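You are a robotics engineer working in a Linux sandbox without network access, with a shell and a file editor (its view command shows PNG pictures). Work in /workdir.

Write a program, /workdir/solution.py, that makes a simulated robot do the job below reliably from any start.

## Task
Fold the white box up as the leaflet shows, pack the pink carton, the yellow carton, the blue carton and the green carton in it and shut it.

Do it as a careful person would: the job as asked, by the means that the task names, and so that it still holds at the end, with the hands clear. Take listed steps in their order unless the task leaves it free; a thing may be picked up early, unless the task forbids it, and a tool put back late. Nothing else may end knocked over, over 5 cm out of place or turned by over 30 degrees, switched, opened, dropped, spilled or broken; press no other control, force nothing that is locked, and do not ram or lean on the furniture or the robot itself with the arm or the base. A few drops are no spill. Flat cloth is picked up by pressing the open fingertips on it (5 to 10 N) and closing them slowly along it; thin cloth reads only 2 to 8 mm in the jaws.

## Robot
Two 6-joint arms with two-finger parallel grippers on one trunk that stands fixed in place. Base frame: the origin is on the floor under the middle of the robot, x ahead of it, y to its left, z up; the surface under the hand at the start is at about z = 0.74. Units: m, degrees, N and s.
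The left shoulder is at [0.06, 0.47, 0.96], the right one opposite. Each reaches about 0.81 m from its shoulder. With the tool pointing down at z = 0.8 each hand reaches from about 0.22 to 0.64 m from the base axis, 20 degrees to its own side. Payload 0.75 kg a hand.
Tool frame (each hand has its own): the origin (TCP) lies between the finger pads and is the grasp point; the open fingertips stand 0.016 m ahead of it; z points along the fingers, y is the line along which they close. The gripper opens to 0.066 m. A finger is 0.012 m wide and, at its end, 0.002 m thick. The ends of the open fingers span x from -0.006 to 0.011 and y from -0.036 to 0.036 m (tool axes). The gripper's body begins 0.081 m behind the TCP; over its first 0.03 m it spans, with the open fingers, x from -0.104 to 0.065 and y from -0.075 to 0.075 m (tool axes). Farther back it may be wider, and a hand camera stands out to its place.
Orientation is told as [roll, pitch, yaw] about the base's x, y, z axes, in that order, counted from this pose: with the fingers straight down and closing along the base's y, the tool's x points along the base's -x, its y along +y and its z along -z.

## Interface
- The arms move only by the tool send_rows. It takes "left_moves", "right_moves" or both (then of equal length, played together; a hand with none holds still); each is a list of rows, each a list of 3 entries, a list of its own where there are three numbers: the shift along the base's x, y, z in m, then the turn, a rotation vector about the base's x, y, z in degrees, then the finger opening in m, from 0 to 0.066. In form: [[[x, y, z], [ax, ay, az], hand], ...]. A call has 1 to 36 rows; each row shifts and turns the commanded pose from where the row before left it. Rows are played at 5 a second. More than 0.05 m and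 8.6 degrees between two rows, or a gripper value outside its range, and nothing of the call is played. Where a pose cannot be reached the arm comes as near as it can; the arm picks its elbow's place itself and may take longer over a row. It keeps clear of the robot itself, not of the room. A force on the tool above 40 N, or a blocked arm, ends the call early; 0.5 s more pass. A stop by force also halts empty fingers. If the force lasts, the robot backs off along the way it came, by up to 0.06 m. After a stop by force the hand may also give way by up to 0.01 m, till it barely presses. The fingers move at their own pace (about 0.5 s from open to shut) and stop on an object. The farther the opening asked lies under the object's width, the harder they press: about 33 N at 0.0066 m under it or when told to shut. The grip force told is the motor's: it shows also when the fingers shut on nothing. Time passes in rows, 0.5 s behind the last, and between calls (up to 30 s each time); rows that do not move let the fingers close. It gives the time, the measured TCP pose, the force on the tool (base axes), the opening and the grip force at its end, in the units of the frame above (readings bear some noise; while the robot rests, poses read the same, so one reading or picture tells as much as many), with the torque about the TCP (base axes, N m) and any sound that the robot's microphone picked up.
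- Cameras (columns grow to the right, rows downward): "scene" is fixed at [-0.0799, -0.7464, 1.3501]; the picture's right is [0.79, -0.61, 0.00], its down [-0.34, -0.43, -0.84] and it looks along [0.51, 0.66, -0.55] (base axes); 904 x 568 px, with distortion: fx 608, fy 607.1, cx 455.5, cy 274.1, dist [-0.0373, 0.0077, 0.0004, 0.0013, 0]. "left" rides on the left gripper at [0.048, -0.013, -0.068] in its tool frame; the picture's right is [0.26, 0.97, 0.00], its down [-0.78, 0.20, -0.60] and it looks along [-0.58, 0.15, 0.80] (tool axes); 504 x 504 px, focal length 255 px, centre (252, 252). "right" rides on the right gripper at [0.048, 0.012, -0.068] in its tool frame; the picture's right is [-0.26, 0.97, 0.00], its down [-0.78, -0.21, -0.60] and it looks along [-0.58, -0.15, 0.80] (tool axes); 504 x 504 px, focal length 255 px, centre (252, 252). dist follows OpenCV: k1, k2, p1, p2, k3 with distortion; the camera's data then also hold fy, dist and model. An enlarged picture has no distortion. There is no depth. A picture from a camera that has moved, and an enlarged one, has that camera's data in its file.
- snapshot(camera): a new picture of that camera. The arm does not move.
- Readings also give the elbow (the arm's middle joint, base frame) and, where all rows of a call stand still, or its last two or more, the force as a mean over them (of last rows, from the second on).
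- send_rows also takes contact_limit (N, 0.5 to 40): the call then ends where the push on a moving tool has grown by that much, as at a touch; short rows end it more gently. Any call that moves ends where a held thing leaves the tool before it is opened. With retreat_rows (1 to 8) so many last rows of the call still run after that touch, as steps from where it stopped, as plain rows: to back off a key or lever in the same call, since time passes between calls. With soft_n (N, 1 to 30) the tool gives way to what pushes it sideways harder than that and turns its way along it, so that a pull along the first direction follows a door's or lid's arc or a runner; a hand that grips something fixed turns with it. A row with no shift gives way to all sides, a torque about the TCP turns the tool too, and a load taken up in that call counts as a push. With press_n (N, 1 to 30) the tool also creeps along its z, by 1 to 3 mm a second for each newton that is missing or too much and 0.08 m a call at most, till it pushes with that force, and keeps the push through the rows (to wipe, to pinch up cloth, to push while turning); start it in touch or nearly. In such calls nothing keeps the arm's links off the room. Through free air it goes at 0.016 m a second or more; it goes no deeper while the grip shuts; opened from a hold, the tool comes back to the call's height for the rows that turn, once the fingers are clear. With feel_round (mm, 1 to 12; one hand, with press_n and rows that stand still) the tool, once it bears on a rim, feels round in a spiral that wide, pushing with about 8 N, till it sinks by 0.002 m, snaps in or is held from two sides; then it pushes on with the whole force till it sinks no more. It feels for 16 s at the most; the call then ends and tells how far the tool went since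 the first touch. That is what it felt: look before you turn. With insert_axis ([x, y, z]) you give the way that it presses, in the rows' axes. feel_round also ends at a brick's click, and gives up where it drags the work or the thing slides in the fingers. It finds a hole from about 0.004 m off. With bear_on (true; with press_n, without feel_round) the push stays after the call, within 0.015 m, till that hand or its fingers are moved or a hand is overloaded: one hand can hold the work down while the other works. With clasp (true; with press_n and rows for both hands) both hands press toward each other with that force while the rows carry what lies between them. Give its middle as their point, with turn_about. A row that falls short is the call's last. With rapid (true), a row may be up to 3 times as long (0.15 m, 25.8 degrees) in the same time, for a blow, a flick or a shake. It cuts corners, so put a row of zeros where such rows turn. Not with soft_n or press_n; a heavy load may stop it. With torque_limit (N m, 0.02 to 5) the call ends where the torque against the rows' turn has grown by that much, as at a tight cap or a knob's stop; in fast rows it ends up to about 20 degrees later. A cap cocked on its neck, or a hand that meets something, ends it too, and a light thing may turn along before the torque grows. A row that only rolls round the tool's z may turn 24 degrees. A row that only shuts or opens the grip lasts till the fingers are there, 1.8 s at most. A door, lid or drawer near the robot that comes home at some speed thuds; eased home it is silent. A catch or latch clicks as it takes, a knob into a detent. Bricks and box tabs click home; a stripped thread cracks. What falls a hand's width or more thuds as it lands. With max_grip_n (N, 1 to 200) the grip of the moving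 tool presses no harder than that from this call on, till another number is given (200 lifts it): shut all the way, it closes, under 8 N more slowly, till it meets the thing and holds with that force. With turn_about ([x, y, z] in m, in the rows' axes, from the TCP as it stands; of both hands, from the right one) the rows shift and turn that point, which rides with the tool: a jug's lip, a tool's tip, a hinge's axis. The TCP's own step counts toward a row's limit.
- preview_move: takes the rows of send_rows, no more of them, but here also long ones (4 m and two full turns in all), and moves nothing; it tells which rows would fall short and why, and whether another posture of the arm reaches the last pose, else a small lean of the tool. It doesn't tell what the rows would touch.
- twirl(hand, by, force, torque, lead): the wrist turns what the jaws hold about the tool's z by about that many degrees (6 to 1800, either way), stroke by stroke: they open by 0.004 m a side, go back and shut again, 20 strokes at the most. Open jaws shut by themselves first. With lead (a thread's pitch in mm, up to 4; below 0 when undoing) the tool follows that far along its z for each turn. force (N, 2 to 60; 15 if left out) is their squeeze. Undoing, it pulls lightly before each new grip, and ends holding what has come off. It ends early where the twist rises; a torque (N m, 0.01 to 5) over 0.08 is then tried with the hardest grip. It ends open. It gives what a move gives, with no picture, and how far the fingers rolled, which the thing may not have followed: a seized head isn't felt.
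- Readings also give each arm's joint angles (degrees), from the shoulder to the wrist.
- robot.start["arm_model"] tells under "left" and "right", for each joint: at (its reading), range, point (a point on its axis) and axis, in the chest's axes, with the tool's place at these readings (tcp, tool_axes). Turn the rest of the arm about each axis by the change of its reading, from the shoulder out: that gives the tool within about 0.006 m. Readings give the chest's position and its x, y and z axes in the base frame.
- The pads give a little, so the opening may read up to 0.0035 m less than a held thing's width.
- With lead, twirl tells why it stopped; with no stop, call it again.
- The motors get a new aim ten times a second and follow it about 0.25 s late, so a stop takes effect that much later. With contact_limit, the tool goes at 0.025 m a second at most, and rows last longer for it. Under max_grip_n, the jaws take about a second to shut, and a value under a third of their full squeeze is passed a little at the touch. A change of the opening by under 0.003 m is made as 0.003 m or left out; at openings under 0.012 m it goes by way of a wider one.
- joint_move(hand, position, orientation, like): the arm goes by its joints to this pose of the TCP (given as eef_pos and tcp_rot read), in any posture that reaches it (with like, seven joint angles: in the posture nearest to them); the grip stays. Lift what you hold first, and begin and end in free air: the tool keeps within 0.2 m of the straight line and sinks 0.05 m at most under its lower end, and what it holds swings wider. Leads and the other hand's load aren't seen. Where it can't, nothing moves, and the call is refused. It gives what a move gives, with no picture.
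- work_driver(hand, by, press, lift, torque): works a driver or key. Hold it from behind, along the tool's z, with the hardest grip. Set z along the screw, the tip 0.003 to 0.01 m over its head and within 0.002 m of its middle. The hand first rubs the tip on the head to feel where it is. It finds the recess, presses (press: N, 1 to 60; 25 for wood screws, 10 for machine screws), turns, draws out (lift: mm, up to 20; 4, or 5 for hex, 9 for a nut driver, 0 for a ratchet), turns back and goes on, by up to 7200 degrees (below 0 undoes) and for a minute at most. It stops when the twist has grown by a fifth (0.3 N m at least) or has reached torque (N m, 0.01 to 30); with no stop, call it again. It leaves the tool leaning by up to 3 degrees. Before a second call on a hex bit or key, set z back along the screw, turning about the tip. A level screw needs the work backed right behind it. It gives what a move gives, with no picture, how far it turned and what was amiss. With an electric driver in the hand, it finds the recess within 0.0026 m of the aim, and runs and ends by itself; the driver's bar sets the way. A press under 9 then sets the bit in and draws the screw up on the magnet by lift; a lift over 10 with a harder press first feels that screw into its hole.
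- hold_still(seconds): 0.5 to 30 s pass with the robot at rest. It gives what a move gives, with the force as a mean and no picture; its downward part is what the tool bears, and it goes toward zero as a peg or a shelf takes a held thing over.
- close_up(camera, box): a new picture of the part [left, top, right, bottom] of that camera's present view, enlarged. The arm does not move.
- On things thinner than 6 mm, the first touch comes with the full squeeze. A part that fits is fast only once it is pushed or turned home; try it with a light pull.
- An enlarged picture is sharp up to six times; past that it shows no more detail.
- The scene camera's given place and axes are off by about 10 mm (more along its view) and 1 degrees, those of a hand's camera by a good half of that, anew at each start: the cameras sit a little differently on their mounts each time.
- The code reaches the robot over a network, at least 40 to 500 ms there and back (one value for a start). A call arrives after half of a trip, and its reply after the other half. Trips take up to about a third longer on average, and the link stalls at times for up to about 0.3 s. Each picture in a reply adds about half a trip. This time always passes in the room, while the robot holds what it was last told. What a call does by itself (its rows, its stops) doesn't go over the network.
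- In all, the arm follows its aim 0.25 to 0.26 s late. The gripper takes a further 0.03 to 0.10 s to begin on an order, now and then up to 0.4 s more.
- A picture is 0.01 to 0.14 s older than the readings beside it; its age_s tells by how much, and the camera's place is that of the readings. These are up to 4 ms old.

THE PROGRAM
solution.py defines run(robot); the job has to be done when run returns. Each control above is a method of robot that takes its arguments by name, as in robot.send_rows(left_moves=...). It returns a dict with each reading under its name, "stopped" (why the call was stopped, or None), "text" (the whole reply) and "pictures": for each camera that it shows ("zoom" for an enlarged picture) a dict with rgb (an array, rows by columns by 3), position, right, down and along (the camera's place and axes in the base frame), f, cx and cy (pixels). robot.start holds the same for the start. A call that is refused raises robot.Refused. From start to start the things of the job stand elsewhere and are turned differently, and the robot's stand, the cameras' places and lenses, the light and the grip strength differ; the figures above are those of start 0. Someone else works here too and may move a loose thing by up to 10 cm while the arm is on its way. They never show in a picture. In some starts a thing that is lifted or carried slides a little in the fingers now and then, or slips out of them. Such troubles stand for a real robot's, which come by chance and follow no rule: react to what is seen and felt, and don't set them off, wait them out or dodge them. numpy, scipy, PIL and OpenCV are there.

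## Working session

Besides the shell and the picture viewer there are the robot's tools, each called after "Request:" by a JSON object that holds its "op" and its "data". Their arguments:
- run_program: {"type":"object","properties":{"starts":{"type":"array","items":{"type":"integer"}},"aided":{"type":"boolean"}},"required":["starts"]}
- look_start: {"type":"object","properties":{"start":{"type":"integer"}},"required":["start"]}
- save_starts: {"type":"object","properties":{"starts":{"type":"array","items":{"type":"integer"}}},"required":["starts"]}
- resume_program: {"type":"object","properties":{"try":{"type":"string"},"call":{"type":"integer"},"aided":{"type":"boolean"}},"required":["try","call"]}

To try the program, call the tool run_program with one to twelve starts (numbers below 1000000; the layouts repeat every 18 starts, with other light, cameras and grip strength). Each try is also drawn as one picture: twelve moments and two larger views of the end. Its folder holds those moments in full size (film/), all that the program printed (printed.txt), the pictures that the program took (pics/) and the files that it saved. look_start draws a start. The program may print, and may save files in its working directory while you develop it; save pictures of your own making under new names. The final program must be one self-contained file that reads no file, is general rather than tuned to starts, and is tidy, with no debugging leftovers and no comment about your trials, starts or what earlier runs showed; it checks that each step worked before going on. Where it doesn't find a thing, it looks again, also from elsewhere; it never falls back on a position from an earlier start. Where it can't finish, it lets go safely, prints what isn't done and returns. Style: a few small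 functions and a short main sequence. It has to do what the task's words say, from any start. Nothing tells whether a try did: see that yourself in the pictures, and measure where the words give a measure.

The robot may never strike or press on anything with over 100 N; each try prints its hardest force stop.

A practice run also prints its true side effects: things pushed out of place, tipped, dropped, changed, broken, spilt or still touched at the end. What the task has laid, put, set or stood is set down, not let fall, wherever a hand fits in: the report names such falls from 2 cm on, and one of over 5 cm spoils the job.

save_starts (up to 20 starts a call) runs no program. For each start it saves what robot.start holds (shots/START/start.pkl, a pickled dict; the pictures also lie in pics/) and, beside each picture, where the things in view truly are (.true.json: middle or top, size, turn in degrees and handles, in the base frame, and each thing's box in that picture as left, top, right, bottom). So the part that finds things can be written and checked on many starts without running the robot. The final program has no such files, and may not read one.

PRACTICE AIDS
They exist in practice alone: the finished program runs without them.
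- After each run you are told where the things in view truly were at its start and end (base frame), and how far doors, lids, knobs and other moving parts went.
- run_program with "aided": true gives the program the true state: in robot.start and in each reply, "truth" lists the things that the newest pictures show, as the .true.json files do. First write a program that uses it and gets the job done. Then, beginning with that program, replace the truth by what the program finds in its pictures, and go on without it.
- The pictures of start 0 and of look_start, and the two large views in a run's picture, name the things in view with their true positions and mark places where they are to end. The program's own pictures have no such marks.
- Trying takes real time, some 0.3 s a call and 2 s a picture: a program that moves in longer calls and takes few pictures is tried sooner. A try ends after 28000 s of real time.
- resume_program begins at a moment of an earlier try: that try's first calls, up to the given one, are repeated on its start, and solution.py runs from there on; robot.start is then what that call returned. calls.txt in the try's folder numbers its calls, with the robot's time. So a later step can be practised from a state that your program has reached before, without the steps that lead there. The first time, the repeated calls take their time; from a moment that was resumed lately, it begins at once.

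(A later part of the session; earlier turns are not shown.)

Request:
{"op": "run_program", "data": {"starts": [21,24,26,28,29,31,32,34], "aided": true}}

```text
start 21: the program ran to its end; ended at 1458 s after 756 calls; force stops 0; side effects: none; picture: runs/083_start21/film.png
truly, at the start (base frame, m): white box middle [0.408, -0.158, 0.741], turned 172.0 degrees; pink carton middle [0.509, 0.15, 0.76], turned 49.0 degrees; white box inside top [0.407, -0.159, 0.743], turned 172.0 degrees; yellow carton middle [0.497, 0.233, 0.76], turned 39.0 degrees; blue carton middle [0.413, 0.247, 0.76], turned 42.0 degrees; green carton middle [0.401, 0.33, 0.76], turned 52.0 degrees; white box right side middle [0.286, -0.141, 0.741], turned to 0.0 degrees (shut 90.0, open 0.0); white box right front ear middle [0.301, -0.034, 0.741], turned to -0.0 degrees (shut 90.0, open 0.0); order board middle [0.462, 0.233, 0.744], turned 45.0 degrees; white box front wall middle [0.423, -0.051, 0.741], turned to -0.0 degrees (shut 90.0, open 0.0); white box wall top middle [0.427, -0.021, 0.741], turned to -0.0 degrees (shut 90.0, open 0.0); white box inner wall middle [0.431, 0.008, 0.741], turned to -0.0 degrees (shut 90.0, open 0.0); white box right back ear middle [0.271, -0.247, 0.741], turned to 0.0 degrees (shut 90.0, open 0.0); white box back wall middle [0.392, -0.265, 0.741], turned to -0.0 degrees (shut 90.0, open 0.0); white box left side middle [0.53, -0.175, 0.741], turned to 0.0 degrees (shut 90.0, open 0.0); white box left front ear middle [0.545, -0.069, 0.741], turned to -0.0 degrees (shut 90.0, open 0.0)
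truly, at the end (base frame, m): white box middle [0.336, -0.108, 0.741], turned -179.0 degrees; pink carton middle [0.374, -0.145, 0.754], turned -90.0 degrees; white box inside top [0.336, -0.11, 0.743], turned -179.0 degrees; yellow carton middle [0.295, -0.147, 0.754], turned -90.0 degrees; blue carton middle [0.373, -0.08, 0.754], turned -90.0 degrees; green carton middle [0.294, -0.083, 0.754], turned -90.0 degrees; order board middle [0.462, 0.233, 0.744], turned 45.0 degrees; white box back wall middle [0.337, -0.19, 0.768], turned to 89.2 degrees (shut 90.0, open 0.0); white box right back ear middle [0.27, -0.187, 0.768], turned to 89.6 degrees (shut 90.0, open 0.0); white box left back ear middle [0.405, -0.185, 0.768], turned to 90.4 degrees (shut 90.0, open 0.0); white box lid middle [0.336, -0.114, 0.792], turned to 92.6 degrees (shut 90.0, open 0.0); white box wall top middle [0.336, -0.029, 0.795], turned to 89.5 degrees (shut 90.0, open 0.0); white box right lid wing middle [0.247, -0.112, 0.772], turned to 98.0 degrees (shut 90.0, open 0.0); white box right side middle [0.24, -0.109, 0.768], turned to 89.4 degrees (shut 90.0, open 0.0); white box front wall middle [0.336, -0.026, 0.768], turned to 89.5 degrees (shut 90.0, open 0.0); white box left side middle [0.433, -0.107, 0.768], turned to 89.5 degrees (shut 90.0, open 0.0)
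truly, parts that move: white box right side turns from 90 (shut) to 0 (open) degrees: 0 at the start, 0 to 140.4 on the way, 89.4 at the end; white box right front ear turns from 90 (shut) to 0 (open) degrees: -0 at the start, -12 to 155.8 on the way, 89.6 at the end; white box front wall turns from 90 (shut) to 0 (open) degrees: -0 at the start, -1.7 to 90.5 on the way, 89.5 at the end; white box wall top turns from 90 (shut) to 0 (open) degrees: -0 at the start, -0.2 to 90.5 on the way, 89.5 at the end; white box inner wall turns from 90 (shut) to 0 (open) degrees: -0 at the start, -0 to 124.6 on the way, 89.8 at the end; white box right back ear turns from 90 (shut) to 0 (open) degrees: 0 at the start, -11.9 to 157.7 on the way, 89.6 at the end; white box back wall turns from 90 (shut) to 0 (open) degrees: -0 at the start, -1.4 to 90.5 on the way, 89.2 at the end; white box left side turns from 90 (shut) to 0 (open) degrees: 0 at the start, 0 to 140.5 on the way, 89.5 at the end

start 24: the program ran to its end; ended at 928 s after 440 calls; force stops 0; side effects: none; picture: runs/083_start24/film.png
truly, at the start (base frame, m): white box middle [0.382, -0.172, 0.741], turned 167.0 degrees; pink carton middle [0.387, 0.116, 0.76], turned 9.0 degrees; white box inside top [0.382, -0.173, 0.743], turned 167.0 degrees; yellow carton middle [0.431, 0.188, 0.76], turned -1.0 degrees; blue carton middle [0.376, 0.252, 0.76], turned 2.0 degrees; green carton middle [0.42, 0.324, 0.76], turned 12.0 degrees; order board middle [0.404, 0.21, 0.744], turned 5.0 degrees; white box right front ear middle [0.287, -0.039, 0.741], turned to -0.0 degrees (shut 90.0, open 0.0); white box right side middle [0.262, -0.144, 0.741], turned to 0.0 degrees (shut 90.0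, open 0.0); white box front wall middle [0.407, -0.066, 0.741], turned to -0.0 degrees (shut 90.0, open 0.0); white box wall top middle [0.413, -0.037, 0.741], turned to -0.0 degrees (shut 90.0, open 0.0); white box inner wall middle [0.42, -0.008, 0.741], turned to -0.0 degrees (shut 90.0, open 0.0); white box right back ear middle [0.238, -0.249, 0.741], turned to 0.0 degrees (shut 90.0, open 0.0); white box left front ear middle [0.526, -0.095, 0.741], turned to -0.0 degrees (shut 90.0, open 0.0); white box back wall middle [0.358, -0.277, 0.741], turned to -0.0 degrees (shut 90.0, open 0.0); white box left side middle [0.502, -0.199, 0.741], turned to 0.0 degrees (shut 90.0, open 0.0)
truly, at the end (base frame, m): white box middle [0.348, -0.113, 0.742], turned -155.0 degrees; pink carton middle [0.387, 0.116, 0.76], turned 9.0 degrees; white box inside top [0.349, -0.115, 0.743], turned -155.0 degrees; yellow carton middle [0.431, 0.188, 0.76], turned -1.0 degrees; blue carton middle [0.376, 0.252, 0.76], turned 2.0 degrees; green carton middle [0.42, 0.324, 0.76], turned 12.0 degrees; white box right lid wing middle [0.337, -0.355, 0.742], turned to 0.7 degrees (shut 90.0, open 0.0); order board middle [0.404, 0.21, 0.744], turned 5.0 degrees; white box right back ear middle [0.318, -0.217, 0.772], turned to 83.9 degrees (shut 90.0, open 0.0); white box lid flap middle [0.479, -0.394, 0.742], turned to 0.0 degrees (shut 90.0, open 0.0); white box lid middle [0.438, -0.304, 0.741], turned to -0.0 degrees (shut 90.0, open 0.0); white box back wall middle [0.394, -0.211, 0.742], turned to -0.0 degrees (shut 90.0, open 0.0); white box right side middle [0.257, -0.156, 0.768], turned to 81.4 degrees (shut 90.0, open 0.0); white box left back ear middle [0.447, -0.158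, 0.771], turned to 81.9 degrees (shut 90.0, open 0.0); white box wall top middle [0.299, -0.009, 0.786], turned to 28.8 degrees (shut 90.0, open 0.0); white box left lid wing middle [0.541, -0.26, 0.742], turned to 0.1 degrees (shut 90.0, open 0.0)
truly, parts that move: white box right front ear turns from 90 (shut) to 0 (open) degrees: -0 at the start, -12 to 154.9 on the way, 88.3 at the end; white box right side turns from 90 (shut) to 0 (open) degrees: 0 at the start, 0 to 140.4 on the way, 81.4 at the end; white box front wall turns from 90 (shut) to 0 (open) degrees: -0 at the start, -2.2 to 90.5 on the way, 51.4 at the end; white box wall top turns from 90 (shut) to 0 (open) degrees: -0 at the start, -0.1 to 53.9 on the way, 28.8 at the end; white box inner wall turns from 90 (shut) to 0 (open) degrees: -0 at the start, -0 to 122.3 on the way, 71.7 at the end; white box right back ear turns from 90 (shut) to 0 (open) degrees: 0 at the start, -11.9 to 156.8 on the way, 83.9 at the end; white box left front ear turns from 90 (shut) to 0 (open) degrees: -0 at the start, -15.8 to 152.9 on the way, 88.1 at the end; white box back wall turns from 90 (shut) to 0 (open) degrees: -0 at the start, -0.4 to 0.9 on the way, -0 at the end
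Trying again: the right hand cannot get where it is needed.
Trying again: the box is not where it was.
Trying again: the box is not where it was.
Trying again: the box is not where it was.
Not done: the front wall is not locked.

start 26: the program ran to its end; ended at 1352 s after 756 calls; force stops 0; side effects: none; picture: runs/083_start26/film.png
truly, at the start (base frame, m): white box middle [0.4, -0.2, 0.741], turned 172.0 degrees; pink carton middle [0.527, 0.21, 0.76], turned 131.0 degrees; white box inside top [0.4, -0.201, 0.743], turned 172.0 degrees; yellow carton middle [0.443, 0.209, 0.76], turned 121.0 degrees; blue carton middle [0.419, 0.128, 0.76], turned 124.0 degrees; green carton middle [0.335, 0.126, 0.76], turned 134.0 degrees; order board middle [0.439, 0.174, 0.744], turned 127.0 degrees; white box right front ear middle [0.294, -0.075, 0.741], turned to -0.0 degrees (shut 90.0, open 0.0); white box right side middle [0.279, -0.182, 0.741], turned to 0.0 degrees (shut 90.0, open 0.0); white box front wall middle [0.416, -0.092, 0.741], turned to -0.0 degrees (shut 90.0, open 0.0); white box wall top middle [0.42, -0.063, 0.741], turned to -0.0 degrees (shut 90.0, open 0.0); white box inner wall middle [0.425, -0.034, 0.741], turned to -0.0 degrees (shut 90.0, open 0.0); white box right back ear middle [0.263, -0.288, 0.741], turned to 0.0 degrees (shut 90.0, open 0.0); white box back wall middle [0.385, -0.307, 0.741], turned to -0.0 degrees (shut 90.0, open 0.0); white box left front ear middle [0.538, -0.111, 0.741], turned to -0.0 degrees (shut 90.0, open 0.0); white box left side middle [0.522, -0.217, 0.741], turned to 0.0 degrees (shut 90.0, open 0.0)
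truly, at the end (base frame, m): white box middle [0.303, -0.08, 0.741], turned -178.0 degrees; pink carton middle [0.343, -0.116, 0.754], turned 92.0 degrees; white box inside top [0.303, -0.082, 0.743], turned -178.0 degrees; yellow carton middle [0.261, -0.116, 0.754], turned -89.0 degrees; blue carton middle [0.34, -0.05, 0.754], turned 90.0 degrees; green carton middle [0.26, -0.056, 0.754], turned 92.0 degrees; order board middle [0.439, 0.174, 0.744], turned 127.0 degrees; white box back wall middle [0.305, -0.162, 0.768], turned to 88.5 degrees (shut 90.0, open 0.0); white box left back ear middle [0.373, -0.156, 0.768], turned to 89.5 degrees (shut 90.0, open 0.0); white box right back ear middle [0.238, -0.16, 0.768], turned to 89.5 degrees (shut 90.0, open 0.0); white box wall top middle [0.301, -0.001, 0.795], turned to 89.5 degrees (shut 90.0, open 0.0); white box front wall middle [0.301, 0.002, 0.768], turned to 89.5 degrees (shut 90.0, open 0.0); white box lid middle [0.303, -0.086, 0.791], turned to 93.9 degrees (shut 90.0, open 0.0); white box left lid wing middle [0.392, -0.081, 0.771], turned to 98.6 degrees (shut 90.0, open 0.0); white box right lid wing middle [0.214, -0.086, 0.771], turned to 98.6 degrees (shut 90.0, open 0.0); white box left side middle [0.4, -0.077, 0.768], turned to 89.6 degrees (shut 90.0, open 0.0)
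truly, parts that move: white box right front ear turns from 90 (shut) to 0 (open) degrees: -0 at the start, -9.9 to 153.5 on the way, 90 at the end; white box right side turns from 90 (shut) to 0 (open) degrees: 0 at the start, 0 to 139.4 on the way, 89.6 at the end; white box front wall turns from 90 (shut) to 0 (open) degrees: -0 at the start, -1.7 to 91.3 on the way, 89.5 at the end; white box wall top turns from 90 (shut) to 0 (open) degrees: -0 at the start, -0.1 to 89.9 on the way, 89.5 at the end; white box inner wall turns from 90 (shut) to 0 (open) degrees: -0 at the start, -0 to 126.4 on the way, 89.7 at the end; white box right back ear turns from 90 (shut) to 0 (open) degrees: 0 at the start, -9.9 to 155.6 on the way, 89.5 at the end; white box back wall turns from 90 (shut) to 0 (open) degrees: -0 at the start, -1.5 to 90.5 on the way, 88.5 at the end; white box left front ear turns from 90 (shut) to 0 (open) degrees: -0 at the start, -9.7 to 152.9 on the way, 89.6 at the end

start 28: the program ran to its end; ended at 1576 s after 729 calls; force stops 1, the hardest at 40 N; side effects: none; picture: runs/083_start28/film.png
truly, at the start (base frame, m): white box middle [0.31, -0.148, 0.741], turned -166.0 degrees; pink carton middle [0.562, 0.124, 0.76], turned 68.0 degrees; white box inside top [0.311, -0.149, 0.743], turned -166.0 degrees; yellow carton middle [0.523, 0.198, 0.76], turned 58.0 degrees; blue carton middle [0.44, 0.183, 0.76], turned 61.0 degrees; green carton middle [0.4, 0.258, 0.76], turned 71.0 degrees; white box front wall middle [0.285, -0.042, 0.741], turned to -0.0 degrees (shut 90.0, open 0.0); white box wall top middle [0.278, -0.013, 0.741], turned to -0.0 degrees (shut 90.0, open 0.0); white box inner wall middle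 [0.271, 0.015, 0.741], turned to -0.0 degrees (shut 90.0, open 0.0); white box right front ear middle [0.166, -0.072, 0.741], turned to -0.0 degrees (shut 90.0, open 0.0); white box left front ear middle [0.405, -0.014, 0.741], turned to -0.0 degrees (shut 90.0, open 0.0); white box right side middle [0.191, -0.176, 0.741], turned to 0.0 degrees (shut 90.0, open 0.0); white box left side middle [0.43, -0.119, 0.741], turned to 0.0 degrees (shut 90.0, open 0.0); order board middle [0.49, 0.186, 0.744], turned 64.0 degrees; white box back wall middle [0.336, -0.253, 0.741], turned to -0.0 degrees (shut 90.0, open 0.0); white box right back ear middle [0.216, -0.281, 0.741], turned to 0.0 degrees (shut 90.0, open 0.0)
truly, at the end (base frame, m): white box middle [0.335, -0.116, 0.741], turned -180.0 degrees; pink carton middle [0.369, -0.154, 0.754], turned 82.0 degrees; white box inside top [0.335, -0.118, 0.743], turned -180.0 degrees; yellow carton middle [0.29, -0.154, 0.754], turned -90.0 degrees; blue carton middle [0.372, -0.086, 0.754], turned -90.0 degrees; green carton middle [0.291, -0.089, 0.754], turned -90.0 degrees; white box back wall middle [0.336, -0.198, 0.768], turned to 89.5 degrees (shut 90.0, open 0.0); white box right back ear middle [0.268, -0.195, 0.768], turned to 89.6 degrees (shut 90.0, open 0.0); order board middle [0.49, 0.186, 0.744], turned 64.0 degrees; white box lid middle [0.335, -0.122, 0.791], turned to 92.7 degrees (shut 90.0, open 0.0); white box right lid wing middle [0.246, -0.12, 0.771], turned to 97.7 degrees (shut 90.0, open 0.0); white box right side middle [0.238, -0.117, 0.768], turned to 89.5 degrees (shut 90.0, open 0.0); white box left lid wing middle [0.424, -0.119, 0.771], turned to 97.6 degrees (shut 90.0, open 0.0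); white box wall top middle [0.334, -0.038, 0.795], turned to 90.5 degrees (shut 90.0, open 0.0); white box left side middle [0.432, -0.116, 0.768], turned to 89.5 degrees (shut 90.0, open 0.0); box leaflet middle [0.632, -0.239, 0.873], turned -81.0 degrees
truly, parts that move: white box front wall turns from 90 (shut) to 0 (open) degrees: -0 at the start, -1.5 to 90.9 on the way, 89.5 at the end; white box wall top turns from 90 (shut) to 0 (open) degrees: -0 at the start, -0.1 to 90.8 on the way, 90.5 at the end; white box inner wall turns from 90 (shut) to 0 (open) degrees: -0 at the start, -0 to 123 on the way, 88.7 at the end; white box right front ear turns from 90 (shut) to 0 (open) degrees: -0 at the start, -3.2 to 153.8 on the way, 89.6 at the end; white box left front ear turns from 90 (shut) to 0 (open) degrees: -0 at the start, -7.5 to 149.7 on the way, 89.6 at the end; white box right side turns from 90 (shut) to 0 (open) degrees: 0 at the start, 0 to 136.1 on the way, 89.5 at the end; white box left side turns from 90 (shut) to 0 (open) degrees: 0 at the start, 0 to 138.3 on the way, 89.5 at the end; white box back wall turns from 90 (shut) to 0 (open) degrees: -0 at the start, -1.5 to 90.5 on the way, 89.5 at the end
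Trying again: the right hand cannot get where it is needed.

start 29: the program ran to its end; ended at 2093 s after 934 calls; force stops 2, the hardest at 43 N; side effects: none; picture: runs/083_start29/film.png
truly, at the start (base frame, m): white box middle [0.324, -0.144, 0.741], turned -169.0 degrees; pink carton middle [0.306, 0.193, 0.76], turned -84.0 degrees; white box inside top [0.324, -0.146, 0.743], turned -169.0 degrees; yellow carton middle [0.376, 0.146, 0.76], turned -94.0 degrees; blue carton middle [0.442, 0.198, 0.76], turned -91.0 degrees; green carton middle [0.512, 0.15, 0.76], turned -81.0 degrees; white box front wall middle [0.303, -0.038, 0.741], turned to -0.0 degrees (shut 90.0, open 0.0); order board middle [0.399, 0.171, 0.744], turned -88.0 degrees; white box wall top middle [0.297, -0.008, 0.741], turned to -0.0 degrees (shut 90.0, open 0.0); white box left side middle [0.444, -0.12, 0.741], turned to 0.0 degrees (shut 90.0, open 0.0); white box left front ear middle [0.423, -0.015, 0.741], turned to -0.0 degrees (shut 90.0, open 0.0); white box inner wall middle [0.291, 0.02, 0.741], turned to -0.0 degrees (shut 90.0, open 0.0); white box back wall middle [0.345, -0.25, 0.741], turned to -0.0 degrees (shut 90.0, open 0.0); white box right side middle [0.203, -0.168, 0.741], turned to 0.0 degrees (shut 90.0, open 0.0); white box left back ear middle [0.465, -0.226, 0.741], turned to 0.0 degrees (shut 90.0, open 0.0); box leaflet middle [0.616, -0.176, 0.873], turned -84.0 degrees
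truly, at the end (base frame, m): white box middle [0.339, -0.146, 0.741], turned -179.0 degrees; pink carton middle [0.409, -0.156, 0.754], turned 101.0 degrees; white box inside top [0.339, -0.148, 0.743], turned -179.0 degrees; yellow carton middle [0.363, -0.169, 0.754], turned 124.0 degrees; blue carton middle [0.378, -0.102, 0.754], turned 96.0 degrees; green carton middle [0.292, -0.102, 0.754], turned 91.0 degrees; white box back wall middle [0.34, -0.229, 0.768], turned to 87.2 degrees (shut 90.0, open 0.0); white box right back ear middle [0.273, -0.226, 0.767], turned to 89.7 degrees (shut 90.0, open 0.0); order board middle [0.414, 0.17, 0.744], turned -88.0 degrees; white box left back ear middle [0.406, -0.224, 0.767], turned to 89.5 degrees (shut 90.0, open 0.0); white box lid middle [0.339, -0.154, 0.802], turned to 86.8 degrees (shut 90.0, open 0.0); white box right lid wing middle [0.251, -0.15, 0.783], turned to 102.2 degrees (shut 90.0, open 0.0); white box right side middle [0.243, -0.148, 0.768], turned to 91.3 degrees (shut 90.0, open 0.0); white box left side middle [0.434, -0.145, 0.768], turned to 91.4 degrees (shut 90.0, open 0.0); white box lid flap middle [0.338, -0.077, 0.788], turned to 91.3 degrees (shut 90.0, open 0.0); white box wall top middle [0.337, -0.068, 0.795], turned to 83.7 degrees (shut 90.0, open 0.0)
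truly, parts that move: white box front wall turns from 90 (shut) to 0 (open) degrees: -0 at the start, -0.6 to 92.6 on the way, 89.5 at the end; white box wall top turns from 90 (shut) to 0 (open) degrees: -0 at the start, -9.4 to 91.2 on the way, 83.7 at the end; white box left side turns from 90 (shut) to 0 (open) degrees: 0 at the start, 0 to 137.3 on the way, 91.4 at the end; white box left front ear turns from 90 (shut) to 0 (open) degrees: -0 at the start, -5.4 to 155.6 on the way, 89.6 at the end; white box inner wall turns from 90 (shut) to 0 (open) degrees: -0 at the start, -0 to 136.8 on the way, 95.4 at the end; white box back wall turns from 90 (shut) to 0 (open) degrees: -0 at the start, -1.5 to 90.8 on the way, 87.2 at the end; white box right side turns from 90 (shut) to 0 (open) degrees: 0 at the start, 0 to 140.4 on the way, 91.3 at the end; white box left back ear turns from 90 (shut) to 0 (open) degrees: 0 at the start, -5.4 to 153.7 on the way, 89.5 at the end
Trying again: the inner wall does not roll in.
Trying again: the right hand cannot get where it is needed.
Trying again: the box is not where it was.
Trying again: the right hand cannot get where it is needed.
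Trying again: the lid has sprung open.
Trying again: the lid has sprung open.
Trying again: the right hand cannot get where it is needed.

start 31: the program ran to its end; ended at 1538 s after 777 calls; force stops 0; side effects: none; picture: runs/083_start31/film.png
truly, at the start (base frame, m): white box middle [0.339, -0.235, 0.741], turned -179.0 degrees; pink carton middle [0.549, 0.082, 0.76], turned 29.0 degrees; white box inside top [0.339, -0.237, 0.743], turned -179.0 degrees; yellow carton middle [0.566, 0.164, 0.76], turned 19.0 degrees; blue carton middle [0.492, 0.205, 0.76], turned 22.0 degrees; green carton middle [0.509, 0.288, 0.76], turned 32.0 degrees; order board middle [0.533, 0.176, 0.744], turned 25.0 degrees; white box right front ear middle [0.214, -0.13, 0.741], turned to -0.0 degrees (shut 90.0, open 0.0); white box wall top middle [0.337, -0.097, 0.741], turned to -0.0 degrees (shut 90.0, open 0.0); white box front wall middle [0.337, -0.127, 0.741], turned to -0.0 degrees (shut 90.0, open 0.0); white box inner wall middle [0.337, -0.068, 0.741], turned to -0.0 degrees (shut 90.0, open 0.0); white box right side middle [0.216, -0.237, 0.741], turned to -0.0 degrees (shut 90.0, open 0.0); white box left front ear middle [0.46, -0.126, 0.741], turned to -0.0 degrees (shut 90.0, open 0.0); white box left side middle [0.462, -0.234, 0.741], turned to 0.0 degrees (shut 90.0, open 0.0); white box right back ear middle [0.217, -0.345, 0.741], turned to 0.0 degrees (shut 90.0, open 0.0); white box back wall middle [0.34, -0.344, 0.741], turned to -0.0 degrees (shut 90.0, open 0.0)
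truly, at the end (base frame, m): white box middle [0.336, -0.149, 0.741], turned 180.0 degrees; pink carton middle [0.374, -0.186, 0.754], turned -84.0 degrees; white box inside top [0.336, -0.15, 0.743], turned 180.0 degrees; yellow carton middle [0.294, -0.18, 0.754], turned -91.0 degrees; blue carton middle [0.376, -0.119, 0.754], turned -90.0 degrees; green carton middle [0.297, -0.119, 0.754], turned -91.0 degrees; white box back wall middle [0.335, -0.231, 0.768], turned to 87.8 degrees (shut 90.0, open 0.0); white box right back ear middle [0.268, -0.227, 0.768], turned to 89.5 degrees (shut 90.0, open 0.0); white box left back ear middle [0.403, -0.227, 0.768], turned to 89.5 degrees (shut 90.0, open 0.0); white box lid middle [0.335, -0.156, 0.792], turned to 94.0 degrees (shut 90.0, open 0.0); white box right lid wing middle [0.246, -0.153, 0.772], turned to 96.7 degrees (shut 90.0, open 0.0); order board middle [0.533, 0.176, 0.744], turned 25.0 degrees; white box right side middle [0.239, -0.148, 0.768], turned to 89.6 degrees (shut 90.0, open 0.0); white box left side middle [0.432, -0.149, 0.768], turned to 89.9 degrees (shut 90.0, open 0.0); white box wall top middle [0.336, -0.07, 0.794], turned to 92.6 degrees (shut 90.0, open 0.0); white box inner wall middle [0.336, -0.074, 0.768], turned to 86.6 degrees (shut 90.0, open 0.0)
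truly, parts that move: white box right front ear turns from 90 (shut) to 0 (open) degrees: -0 at the start, -12.8 to 154.4 on the way, 89.6 at the end; white box wall top turns from 90 (shut) to 0 (open) degrees: -0 at the start, -0.1 to 94.6 on the way, 92.6 at the end; white box front wall turns from 90 (shut) to 0 (open) degrees: -0 at the start, -2.9 to 90.5 on the way, 89.5 at the end; white box inner wall turns from 90 (shut) to 0 (open) degrees: -0 at the start, -0 to 126.3 on the way, 86.6 at the end; white box right side turns from 90 (shut) to 0 (open) degrees: -0 at the start, -0 to 140.8 on the way, 89.6 at the end; white box left front ear turns from 90 (shut) to 0 (open) degrees: -0 at the start, -12.1 to 151.9 on the way, 89.6 at the end; white box left side turns from 90 (shut) to 0 (open) degrees: 0 at the start, 0 to 140.5 on the way, 89.9 at the end; white box right back ear turns from 90 (shut) to 0 (open) degrees: 0 at the start, -12.8 to 156.1 on the way, 89.5 at the end
Trying again: the lid has sprung open.

start 32: the program ran to its end; ended at 1823 s after 844 calls; force stops 0; side effects: none; picture: runs/083_start32/film.png
truly, at the start (base frame, m): white box middle [0.281, -0.232, 0.741], turned 174.0 degrees; pink carton middle [0.298, 0.085, 0.76], turned 6.0 degrees; white box inside top [0.281, -0.234, 0.743], turned 174.0 degrees; yellow carton middle [0.346, 0.155, 0.76], turned -4.0 degrees; blue carton middle [0.294, 0.221, 0.76], turned -1.0 degrees; green carton middle [0.342, 0.291, 0.76], turned 9.0 degrees; white box front wall middle [0.293, -0.124, 0.741], turned to -0.0 degrees (shut 90.0, open 0.0); white box wall top middle [0.296, -0.095, 0.741], turned to -0.0 degrees (shut 90.0, open 0.0); white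 box inner wall middle [0.299, -0.065, 0.741], turned to -0.0 degrees (shut 90.0, open 0.0); order board middle [0.32, 0.178, 0.744], turned 2.0 degrees; white box left front ear middle [0.415, -0.138, 0.741], turned to -0.0 degrees (shut 90.0, open 0.0); white box left side middle [0.403, -0.245, 0.741], turned to 0.0 degrees (shut 90.0, open 0.0); box leaflet middle [0.595, -0.211, 0.873], turned -93.0 degrees; white box back wall middle [0.269, -0.34, 0.741], turned to -0.0 degrees (shut 90.0, open 0.0); white box left back ear middle [0.392, -0.352, 0.741], turned to 0.0 degrees (shut 90.0, open 0.0); white box lid middle [0.258, -0.442, 0.741], turned to 0.0 degrees (shut 90.0, open 0.0)
truly, at the end (base frame, m): white box middle [0.33, -0.119, 0.741], turned -180.0 degrees; pink carton middle [0.372, -0.156, 0.754], turned -90.0 degrees; white box inside top [0.33, -0.121, 0.743], turned -180.0 degrees; yellow carton middle [0.287, -0.15, 0.754], turned -91.0 degrees; blue carton middle [0.372, -0.09, 0.754], turned -90.0 degrees; green carton middle [0.289, -0.089, 0.754], turned -90.0 degrees; order board middle [0.32, 0.178, 0.744], turned 2.0 degrees; white box back wall middle [0.33, -0.201, 0.768], turned to 89.8 degrees (shut 90.0, open 0.0); white box right back ear middle [0.263, -0.198, 0.768], turned to 89.6 degrees (shut 90.0, open 0.0); white box left back ear middle [0.397, -0.197, 0.768], turned to 89.6 degrees (shut 90.0, open 0.0); white box lid middle [0.33, -0.124, 0.791], turned to 92.5 degrees (shut 90.0, open 0.0); white box right lid wing middle [0.241, -0.122, 0.771], turned to 97.9 degrees (shut 90.0, open 0.0); white box right side middle [0.233, -0.119, 0.768], turned to 89.5 degrees (shut 90.0, open 0.0); white box left side middle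 [0.427, -0.119, 0.768], turned to 89.5 degrees (shut 90.0, open 0.0); white box wall top middle [0.33, -0.04, 0.794], turned to 91.3 degrees (shut 90.0, open 0.0); white box front wall middle [0.33, -0.037, 0.768], turned to 89.5 degrees (shut 90.0, open 0.0)
truly, parts that move: white box front wall turns from 90 (shut) to 0 (open) degrees: -0 at the start, -3.2 to 91.7 on the way, 89.5 at the end; white box wall top turns from 90 (shut) to 0 (open) degrees: -0 at the start, -9.8 to 93 on the way, 91.3 at the end; white box inner wall turns from 90 (shut) to 0 (open) degrees: -0 at the start, -0 to 122.7 on the way, 87.9 at the end; white box left front ear turns from 90 (shut) to 0 (open) degrees: -0 at the start, -14.2 to 153.1 on the way, 89.6 at the end; white box left side turns from 90 (shut) to 0 (open) degrees: 0 at the start, 0 to 141.5 on the way, 89.5 at the end; white box back wall turns from 90 (shut) to 0 (open) degrees: -0 at the start, -1.5 to 89.9 on the way, 89.8 at the end; white box left back ear turns from 90 (shut) to 0 (open) degrees: 0 at the start, -14.1 to 152 on the way, 89.6 at the end; white box lid turns from 90 (shut) to 0 (open) degrees: 0 at the start, -0.4 to 92.5 on the way, 92.5 at the end
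Trying again: the right hand cannot get where it is needed.
Trying again: the right hand cannot get where it is needed.
Trying again: the box is not where it was.

start 34: the program ran to its end; ended at 1438 s after 710 calls; force stops 0; side effects: none; picture: runs/083_start34/film.png
truly, at the start (base frame, m): white box middle [0.451, -0.238, 0.741], turned 158.0 degrees; pink carton middle [0.585, 0.193, 0.76], turned 113.0 degrees; white box inside top [0.451, -0.239, 0.743], turned 158.0 degrees; yellow carton middle [0.505, 0.219, 0.76], turned 103.0 degrees; blue carton middle [0.457, 0.149, 0.76], turned 106.0 degrees; green carton middle [0.376, 0.174, 0.76], turned 116.0 degrees; white box right front ear middle [0.377, -0.092, 0.741], turned to -0.0 degrees (shut 90.0, open 0.0); white box right side middle [0.337, -0.192, 0.741], turned to 0.0 degrees (shut 90.0, open 0.0); order board middle [0.49, 0.187, 0.744], turned 109.0 degrees; white box front wall middle [0.492, -0.137, 0.741], turned to -0.0 degrees (shut 90.0, open 0.0); white box wall top middle [0.503, -0.109, 0.741], turned to -0.0 degrees (shut 90.0, open 0.0); white box inner wall middle [0.514, -0.082, 0.741], turned to -0.0 degrees (shut 90.0, open 0.0); white box right back ear middle [0.297, -0.292, 0.741], turned to 0.0 degrees (shut 90.0, open 0.0); white box back wall middle [0.411, -0.338, 0.741], turned to -0.0 degrees (shut 90.0, open 0.0); white box left front ear middle [0.605, -0.184, 0.741], turned to -0.0 degrees (shut 90.0, open 0.0); white box left side middle [0.566, -0.283, 0.741], turned to 0.0 degrees (shut 90.0, open 0.0)
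truly, at the end (base frame, m): white box middle [0.368, -0.129, 0.741], turned 171.0 degrees; pink carton middle [0.402, -0.173, 0.754], turned 81.0 degrees; white box inside top [0.367, -0.131, 0.743], turned 171.0 degrees; yellow carton middle [0.32, -0.158, 0.754], turned -99.0 degrees; blue carton middle [0.409, -0.104, 0.754], turned -99.0 degrees; green carton middle [0.329, -0.092, 0.754], turned -99.0 degrees; white box back wall middle [0.355, -0.21, 0.768], turned to 89.1 degrees (shut 90.0, open 0.0); white box right back ear middle [0.289, -0.197, 0.768], turned to 89.6 degrees (shut 90.0, open 0.0); white box left back ear middle [0.422, -0.217, 0.768], turned to 89.6 degrees (shut 90.0, open 0.0); order board middle [0.49, 0.187, 0.744], turned 109.0 degrees; white box lid middle [0.367, -0.135, 0.791], turned to 93.2 degrees (shut 90.0, open 0.0); white box right side middle [0.272, -0.115, 0.768], turned to 89.6 degrees (shut 90.0, open 0.0); white box left side middle [0.463, -0.144, 0.768], turned to 89.5 degrees (shut 90.0, open 0.0); white box wall top middle [0.379, -0.052, 0.794], turned to 91.8 degrees (shut 90.0, open 0.0); white box front wall middle [0.38, -0.048, 0.768], turned to 89.5 degrees (shut 90.0, open 0.0); white box inner wall middle [0.379, -0.055, 0.768], turned to 87.4 degrees (shut 90.0, open 0.0)
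truly, parts that move: white box right front ear turns from 90 (shut) to 0 (open) degrees: -0 at the start, -6.4 to 153.8 on the way, 89.6 at the end; white box right side turns from 90 (shut) to 0 (open) degrees: 0 at the start, 0 to 137.7 on the way, 89.6 at the end; white box front wall turns from 90 (shut) to 0 (open) degrees: -0 at the start, -1.8 to 90.7 on the way, 89.5 at the end; white box wall top turns from 90 (shut) to 0 (open) degrees: -0 at the start, -5 to 93.8 on the way, 91.8 at the end; white box inner wall turns from 90 (shut) to 0 (open) degrees: -0 at the start, -0 to 122.9 on the way, 87.4 at the end; white box right back ear turns from 90 (shut) to 0 (open) degrees: 0 at the start, -6.4 to 155.5 on the way, 89.6 at the end; white box back wall turns from 90 (shut) to 0 (open) degrees: -0 at the start, -0.8 to 90.1 on the way, 89.1 at the end; white box left front ear turns from 90 (shut) to 0 (open) degrees: -0 at the start, -6.1 to 150.8 on the way, 89.6 at the end
Trying again: the lid has sprung open.
```

```bash
cd /workdir; cp solution.py dev/sol_083.py; sed -n '/RAISE_FRONT/,$p' runs/083_start24/log.txt | sed -E 's/ (l|r)(be|fe|s)=[-0-9.]+//g' | cut -c1-215 | head -50
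```

```text
RAISE_FRONT_WALL t582 
SLIDE_BOX t582 [ 351.  -195.9  196.6] -> [ 330. -150.  196.] 
look53 r t590 ok 0.81/89 [ 351.7 -196.5  741.2  196.5] err [6.7 0.5] -0 | iw=63 | true fw=-0.3 iw=60.9 wt=2.8
look54 r t601 ok 0.90/193 [ 329.4 -150.8  741.2  197. ] err [6.4 1.2] -1 | iw=64 | true
look55 l t614 ok 0.75/62 [ 330.3 -150.9  741.2  197.1] err [7.3 1.1] -1 | iw=65 | true iw=60.8 wt=2.9
lift   t622 o [40.8 81.1] i [38.5 81.1] l -1 F [ 6  2 -5] g 2/13 fw=44.6 iw=40.8 wt=4.8 [ 323 -152  741] -162.0
f87    t631 o [ 6.1 46.3] i [-29.1 101.8] l 58 F [3 0 1] g 66/1 fw=76.5 iw=57.3 rlw=0.3 wt=4.8 [ 323 -152  741] -162.0
look56 r t644 ok 0.86/374 [ 330.4 -151.4  741.2  197.3] err [7.4 0.6] -1 | fw=36 iw=63 | true fw=35.0 iw=58.5 wt=5.5
RAISE_FRONT_WALL t644 
look57 l t652 ok 0.56/72 [ 329.6 -151.7  741.2  197.4] err [6.6 0.3] -1 | fw=36 iw=63 | true fw=35.0 iw=58.5 wt=5.5
f87    t658 o [ 4.7 46.9] i [-30.5 102.4] l 58 F [3 0 2] g 66/1 fw=78.2 iw=58.5 wt=5.5 [ 323 -152  741] -162.0
look58 r t671 ok 0.84/326 [ 329.3 -151.7  741.2  197.2] err [6.3 1.3] -1 | fw=39 wt=-2 iw=60 | true fw=37.9 iw=54.0 wt=4.8
RAISE_FRONT_WALL t671 
look59 l t680 ok 0.60/71 [ 329.8 -152.1  741.2  197.4] err [ 6.8 -0.1] -1 | fw=39 wt=-2 iw=60 | true fw=37.9 iw=54.0 wt=4.8
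f87    t685 o [ 4.6 46.1] i [-30.6 101.6] l 58 F [3 0 1] g 66/0 fw=79.5 iw=54.0 wt=4.8 [ 323 -152  741] -162.0
look60 r t699 ok 0.87/324 [ 329.8 -151.3  741.2  197.3] err [6.8 0.7] -1 | fw=40 wt=-3 iw=60 | true fw=38.4 iw=53.7 wt=4.7
RAISE_FRONT_WALL t699 
look61 l t708 ok 0.63/75 [ 330.2 -151.5  741.2  197.4] err [7.2 0.5] -1 | fw=40 wt=-3 iw=60 | true fw=38.4 iw=53.7 wt=4.7
f87    t713 o [ 4.7 46.9] i [-30.6 102.7] l 58 F [3 0 1] g 66/1 fw=78.9 iw=53.1 wt=3.4 [ 323 -152  741] -162.0
look62 r t726 ok 0.88/308 [ 329.3 -150.2  741.2  197.3] err [6.3 1.8] -1 | fw=46 iw=64 | true fw=44.3 iw=61.5 wt=6.0
LOCK_FRONT_WALL t726 
SLIDE_BOX t726 [ 329.3 -150.2  197.3] -> [ 330. -100.  196.] 
look63 r t736 ok 0.75/90 [ 330.  -150.3  741.2  197.2] err [7.  1.7] -1 | fw=46 wt=1 iw=64 | true fw=44.3 iw=61.5 wt=6.0
look64 r t746 ok 0.88/192 [ 329.6 -103.5  741.2  197.2] err [6.6 1.5] -1 | fw=47 wt=1 iw=64 | true iw=61.5
look65 l t759 ok 0.72/53 [ 329.4 -103.   741.1  197.5] err [6.4 2. ] -0 | fw=46 wt=1 iw=64 | true fw=43.9 iw=61.5 rlw=0.3 wt=6.0
f87    t765 o [ 5.  47.5] i [-30.2 103. ] l 58 F [3 0 1] g 66/1 fw=77.0 iw=61.3 rlw=0.3 wt=5.8 [ 323 -105  741] -162.0
58/0   t767 o [ 1.1 47.4] i [-33.   77.1] l 41 F [4 1 2] g 45/0 
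78/0   t768 o [ 1.8 49. ] i [-38.9  67.7] l 25 F [4 1 2] g 45/0 fw=86.3 iw=78.3 rlw=0.3 wt=8.4 [ 323 -105  741] -162.0
98/0   t770 o [ 0.1 49.5] i [-44.4  55.2] l 7 F [6 0 2] g 45/0 
104/7  t771 o [ 2.3 45.9] i [-42.9  46.9] l 1 F [4 1 3] g 45/1 
115/7  t772 o [ 0.9 41.6] i [-40.9  42.1] l 1 F [5 0 5] g 42/0 
122/7  t773 o [-0.5 41.4] i [-40.   41.9] l 1 F [-6 -2  3] g 40/2 fw=89.4 iw=109.6 rlw=0.3 wt=13.2 [ 323 -105  741] -162.0
123/12 t774 o [ 0.1 39.5] i [-39.  40.] l 1 F [-6 -2  7] g 39/0 
126/16 t775 o [ 0.9 37. ] i [-38.2  37.5] l 1 F [-4 -1 12] g 39/1 
130/20 t776 o [ 0.3 33.8] i [-36.2  34.3] l 1 F [-6 -2 14] g 36/2 
135/23 t777 o [ 1.5 28.7] i [-33.1  29.3] l 1 F [-6 -2 13] g 35/2 fw=89.4 iw=114.2 rlw=0.3 wt=29.1 [ 323 -105  741] -162.0
143/32 t779 o [ 1.9 18.4] i [-27.7  18.6] l 0 F [-9 -2 12] g 30/4 
158/26 t780 o [4.1 5.8] i [-14.5   5.6] l -1 F [-9 -1  4] g 19/3 
168/17 t781 o [2.1 4.8] i [-12.    4.7] l -0 F [-14  -3   4] g 14/5 
look66 r t784 ok 0.86/163 [ 327.5 -101.1  741.1  198.2] err [ 6.5 -0.1] -1 | fw=89 wt=45 iw=125 | true fw=90.5 iw=121.5 wt=53.9
   STOP t786  ["row 2 (row 2: the arm would meet the robot's body; short by 0.006 m and 0.0 degrees)"] r [226.7 -53.8 819.2] [0.3 0.9 0.9]
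PRINT Trying again: the right hand cannot get where it is needed.
look67 r t803 ok 0.72/294 [325.3 -84.4 741.  196.9] err [6.3 0.6] -1 | fw=31 wt=45 iw=125 | true fw=52.0 iw=72.0 rlw=0.7 wt=28.9
LOCK_FRONT_WALL t803 
SLIDE_BOX t803 [325.3 -84.4 196.9] -> [ 330. -110.  196.] 
look68 r t809 ok 0.63/95 [327.4 -83.5 741.  197. ] err [8.4 1.5] -1 | fw=31 wt=45 iw=125 | true fw=52.0 iw=72.0 wt=28.9
look69 r t818 ok 0.79/191 [ 328.1 -110.7  741.   196. ] err [6.1 1.3] -1 | fw=32 wt=45 iw=125 | true fw=51.8 iw=71.8
look70 l t830 FAIL 0.02/51 [ 328.5 -110.6  741.   196. ] err [6.5 0.4] -1 | fw=32 wt=45 iw=125 | true fw=51.8 iw=71.8 rlw=0.7 wt=28.9
PRINT Trying again: the box is not where it was.
look71 r t847 ok 0.75/311 [ 327.6 -111.1  741.   196.2] err [6.6 0.9] -1 | fw=27 wt=45 iw=125 | true fw=51.7 iw=71.8 rlw=0.7 wt=28.9
```

```bash
cd /workdir && sed -n '/LOCK_FRONT/,/FOLD_FLAP/p' runs/083_start29/log.txt | sed -E 's/ (l|r)(be|fe|s)=[-0-9.]+//g' | cut -c1-175 | awk '!/^[0-9]+\/[0-9]+ / || /fw=/' | head -60
```

```text
LOCK_FRONT_WALL t734 
SLIDE_BOX t734 [ 302.5 -135.1  180.2] -> [ 310. -110.  188.] 
look57 r t745 ok 0.85/84 [ 302.8 -133.5  739.5  180.2] err [ 0.8 -3.5] 0 | fw=40 iw=56 | true fw=40.3 iw=57.1 wt=-1.1
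look58 r t757 ok 0.84/247 [ 311.3 -109.2  739.5  188.1] err [ 1.3 -4.2] -1 | fw=40 iw=56 | true fw=40.1 iw=57.1
look59 l t771 ok 0.62/101 [ 312.8 -110.5  739.5  188.2] err [ 2.8 -5.5] -1 | fw=40 iw=55 | true fw=40.1 iw=57.1 wt=-1.1
f87    t778 o [ 6.6 45.3] i [-28.6 101.1] l 58 F [8 3 5] g 66/0 fw=87.2 iw=45.2 wt=-8.4 [ 311 -106  741] -172.0
58/0   t781 o [-0.3 56.2] i [-42.3  95. ] l 43 F [ 8  5 16] g 57/26 fw=92.6 iw=52.3 wt=-9.4 [ 311 -106  741] -172.0
93/12  t788 o [ 5.7 54.7] i [-47.9  65.3] l 11 F [ 1  1 13] g 55/24 fw=84.8 iw=87.8 wt=-3.0 [ 311 -106  741] -172.0
111/27 t794 o [11.2 26.9] i [-36.2  25.5] l -2 F [ 0 -1  7] g 48/17 fw=77.6 iw=115.8 wt=6.2 [ 311 -106  741] -172.0
147/30 t800 o [ 6.5 19.5] i [-37.5  20.4] l 1 F [-11  -3  14] g 44/23 fw=81.3 iw=122.1 wt=2.8 [ 311 -106  741] -172.0
152/28 t805 o [ 6.8 14.2] i [-34.1  14.8] l 1 F [-15  -4   9] g 41/26 fw=84.3 iw=126.7 wt=2.6 [ 309 -103  741] -171.0
168/21 t811 o [10.7  3.7] i [-23.6   3.7] l -0 F [-19  -5   6] g 34/28 fw=88.6 iw=136.7 wt=3.7 [306 -99 741] -169.0
168/21 t816 o [11.1  3.7] i [-23.2   3.7] l -0 F [-16  -3   4] g 34/28 fw=88.6 iw=136.7 wt=3.7 [306 -99 741] -169.0
168/21 t821 o [11.3  3.7] i [-23.    3.7] l -0 F [-12  -1   2] g 34/28 fw=88.6 iw=136.7 wt=3.7 [306 -99 741] -169.0
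168/21 t826 o [11.4  3.7] i [-22.9   3.7] l -0 F [-9 -1  2] g 34/27 fw=88.7 iw=136.7 wt=3.7 [306 -99 741] -169.0
168/21 t832 o [11.5  3.7] i [-22.8   3.7] l -0 F [-8 -1  4] g 34/28 fw=88.7 iw=136.7 wt=3.7 [305 -99 741] -169.0
168/21 t837 o [11.6  3.7] i [-22.7   3.7] l -0 F [-11  -1   2] g 34/27 fw=88.7 iw=136.8 wt=3.7 [305 -99 741] -169.0
168/21 t842 o [11.8  3.7] i [-22.5   3.7] l -0 F [-10  -1   4] g 34/28 fw=88.7 iw=136.8 wt=3.7 [305 -98 741] -169.0
168/21 t847 o [11.9  3.8] i [-22.3   3.8] l -0 F [-10  -2   4] g 34/28 fw=88.7 iw=136.8 wt=3.7 [305 -98 741] -169.0
168/21 t852 o [12.   3.8] i [-22.3   3.8] l -0 F [-10   0   3] g 34/28 fw=88.7 iw=136.8 wt=3.7 [305 -98 741] -169.0
PRINT Trying again: the inner wall does not roll in.
look60 r t871 FAIL 0.71/235 [ 306.3 -105.   739.5  191. ] err [ 1.3 -6. ] 0 | fw=66 iw=56 | true fw=50.2 iw=75.3 rlw=0.4 wt=0.4
look61 r t877 FAIL 0.82/177 [ 306.5 -104.7  739.5  190.9] err [ 1.5 -5.7] -0 | fw=76 iw=56 | true fw=50.2 iw=75.3 rlw=0.4 wt=0.4
look62 r t881 FAIL 0.82/223 [ 306.6 -104.7  739.5  190.7] err [ 1.6 -5.7] -0 | fw=65 iw=55 | true iw=75.3 rlw=0.4 wt=0.4
LOCK_FRONT_WALL t881 
look63 l t898 ok 0.73/43 [307.7 -92.7 739.4 190.8] err [2.7 6.3] -0 | fw=63 iw=57 | true fw=50.2 iw=75.3 wt=0.4
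f87    t905 o [ 5.3 45.4] i [-30.  101.2] l 58 F [2 1 2] g 66/0 fw=75.8 iw=82.2 wt=0.9 [305 -99 741] -169.0
98/0   t911 o [-6.  58.2] i [-50.9  65.3] l 9 F [1 1 8] g 46/1 fw=90.7 iw=85.4 wt=1.6 [305 -99 741] -169.0
91/22  t916 o [-1.5 52.4] i [-47.   63.5] l 14 F [-3  0 17] g 47/4 fw=87.4 iw=91.3 wt=1.8 [305 -99 741] -169.0
98/27  t922 o [-2.  52.4] i [-48.6  59.2] l 8 F [-4  0 19] g 47/5 fw=89.2 iw=95.2 wt=2.3 [305 -99 741] -169.0
103/27 t927 o [-2.1 51.4] i [-48.9  54.3] l 4 F [-5 -1 18] g 47/5 fw=90.0 iw=100.7 wt=2.8 [305 -99 741] -169.0
121/26 t932 o [-2.5 40.3] i [-43.6  41.3] l 1 F [-8 -1 16] g 41/4 fw=90.2 iw=118.0 wt=5.4 [305 -99 741] -169.0
129/24 t939 o [-2.6 34. ] i [-40.2  34.8] l 1 F [-7 -2 15] g 38/3 fw=90.6 iw=122.9 wt=12.6 [305 -98 741] -169.0
168/18 t945 o [0.9 3.7] i [-14.3   3.6] l -0 F [-14  -2   4] g 15/5 fw=90.6 iw=121.8 wt=57.2 [304 -96 741] -168.0
look64 r t949 ok 0.91/162 [304.2 -98.6 739.4 192.8] err [ 0.2 -6.6] -0 | fw=90 wt=45 iw=125 | true fw=90.5 iw=121.0 wt=57.5
   STOP t951  ["row 1 (row 1: the arm would meet the robot's body; short by 0.006 m and 0.0 degrees)"] r [207.  -34.7 833.9] [0.8 0.  1.1]
PRINT Trying again: the right hand cannot get where it is needed.
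look65 r t969 FAIL 0.54/258 [297.  -89.4 739.4 194. ] err [-2.  -6.4] 0 | fw=40 wt=45 iw=125 | true fw=51.3 iw=82.5 rlw=0.5 wt=29.6
look66 r t973 ok 0.65/208 [297.2 -88.5 739.4 193.7] err [-1.8 -5.5] -0 | fw=4 wt=45 iw=125 | true fw=51.3 iw=82.5 wt=29.6
LOCK_FRONT_WALL t973 
SLIDE_BOX t973 [297.2 -88.5 193.7] -> [ 290. -110.  180.] 
look67 r t979 ok 0.55/94 [300.5 -87.  739.4 193.7] err [ 1.5 -4. ] -0 | fw=4 wt=45 iw=125 | true fw=51.3 iw=82.5 llw=0.4 wt=29.6
look68 r t991 ok 0.60/263 [ 290.4 -113.7  739.4  180.5] err [ 1.4 -4.7] -1 | fw=4 wt=45 iw=125 | true iw=82.3 wt=29.6
look69 l t1008 FAIL 0.08/71 [ 293.1 -113.7  739.4  180.4] err [ 3.1 -4.7] -1 | fw=4 wt=45 iw=125 | true fw=51.1 iw=82.3 wt=29.6
PRINT Trying again: the box is not where it was.
look70 r t1026 ok 0.73/171 [ 286.9 -113.9  739.4  180.6] err [-0.1 -4.9] -0 | fw=47 wt=45 iw=125 | true fw=51.0 iw=82.3 wt=29.6
LOCK_FRONT_WALL t1026 
SLIDE_BOX t1026 [ 286.9 -113.9  180.6] -> [300. -80. 180.] 
look71 r t1032 ok 0.78/86 [ 287.6 -112.6  739.3  180.8] err [ 0.6 -3.6] -0 | fw=49 wt=44 iw=126 | true fw=51.0 iw=82.3 llw=0.4 wt=29.6
look72 r t1043 ok 0.78/249 [299.7 -79.2 739.3 180.3] err [ 0.7 -4.2] -1 | fw=49 wt=42 iw=126 | true iw=82.2 wt=29.6
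look73 l t1057 ok 0.57/79 [302.9 -81.2 739.3 180.3] err [ 3.9 -7.2] -1 | fw=50 wt=42 iw=126 | true fw=50.9 iw=82.2 wt=29.6
f87    t1064 o [ 6.5 44.4] i [-29. 100.] l 57 F [4 1 1] g 66/0 fw=90.1 iw=70.5 wt=26.5 [299 -74 741] -179.0
98/0   t1070 o [ 4.7 46.3] i [-40.8  51.8] l 7 F [ 6  3 -1] g 46/0 fw=88.5 iw=77.7 wt=29.0 [299 -75 741] -179.0
135/10 t1076 o [ 4.  31.8] i [-30.1  31.8] l -0 F [-1 -1  8] g 34/5 fw=89.0 iw=105.3 wt=32.9 [299 -75 741] -179.0
   STOP t1079 stopped in row 1 (left hand): the held thing left the tool; the commanded p [] l [356.5  -9.5 766.4] [0.2 1.3 1.3]
   STOP t1084 stopped in row 1 (left hand): the held thing left the tool; the commanded p [] l [358.5  -8.7 766. ] [-1.5  1.6 -0.1]
   STOP t1088 stopped in row 1 (left hand): the held thing left the tool; the commanded p [] l [358.1  -6.5 761. ] [-0.6 -0.6  1.3]
   STOP t1093 stopped in row 1 (left hand): the held thing left the tool; the commanded p [] l [357.6  -4.4 760.4] [-1.1  1.3 -0.5]
168/13 t1096 o [ 2.2 23.3] i [-11.9  23.4] l 0 F [3 0 3] g 14/2 fw=90.3 iw=120.3 wt=50.2 [300 -76 741] 180.0
look74 r t1100 ok 0.92/161 [299.7 -82.2 739.3 179.9] err [-0.3 -6.2] -0 | fw=90 wt=45 iw=125 | true fw=90.3 iw=120.4 wt=50.1
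```

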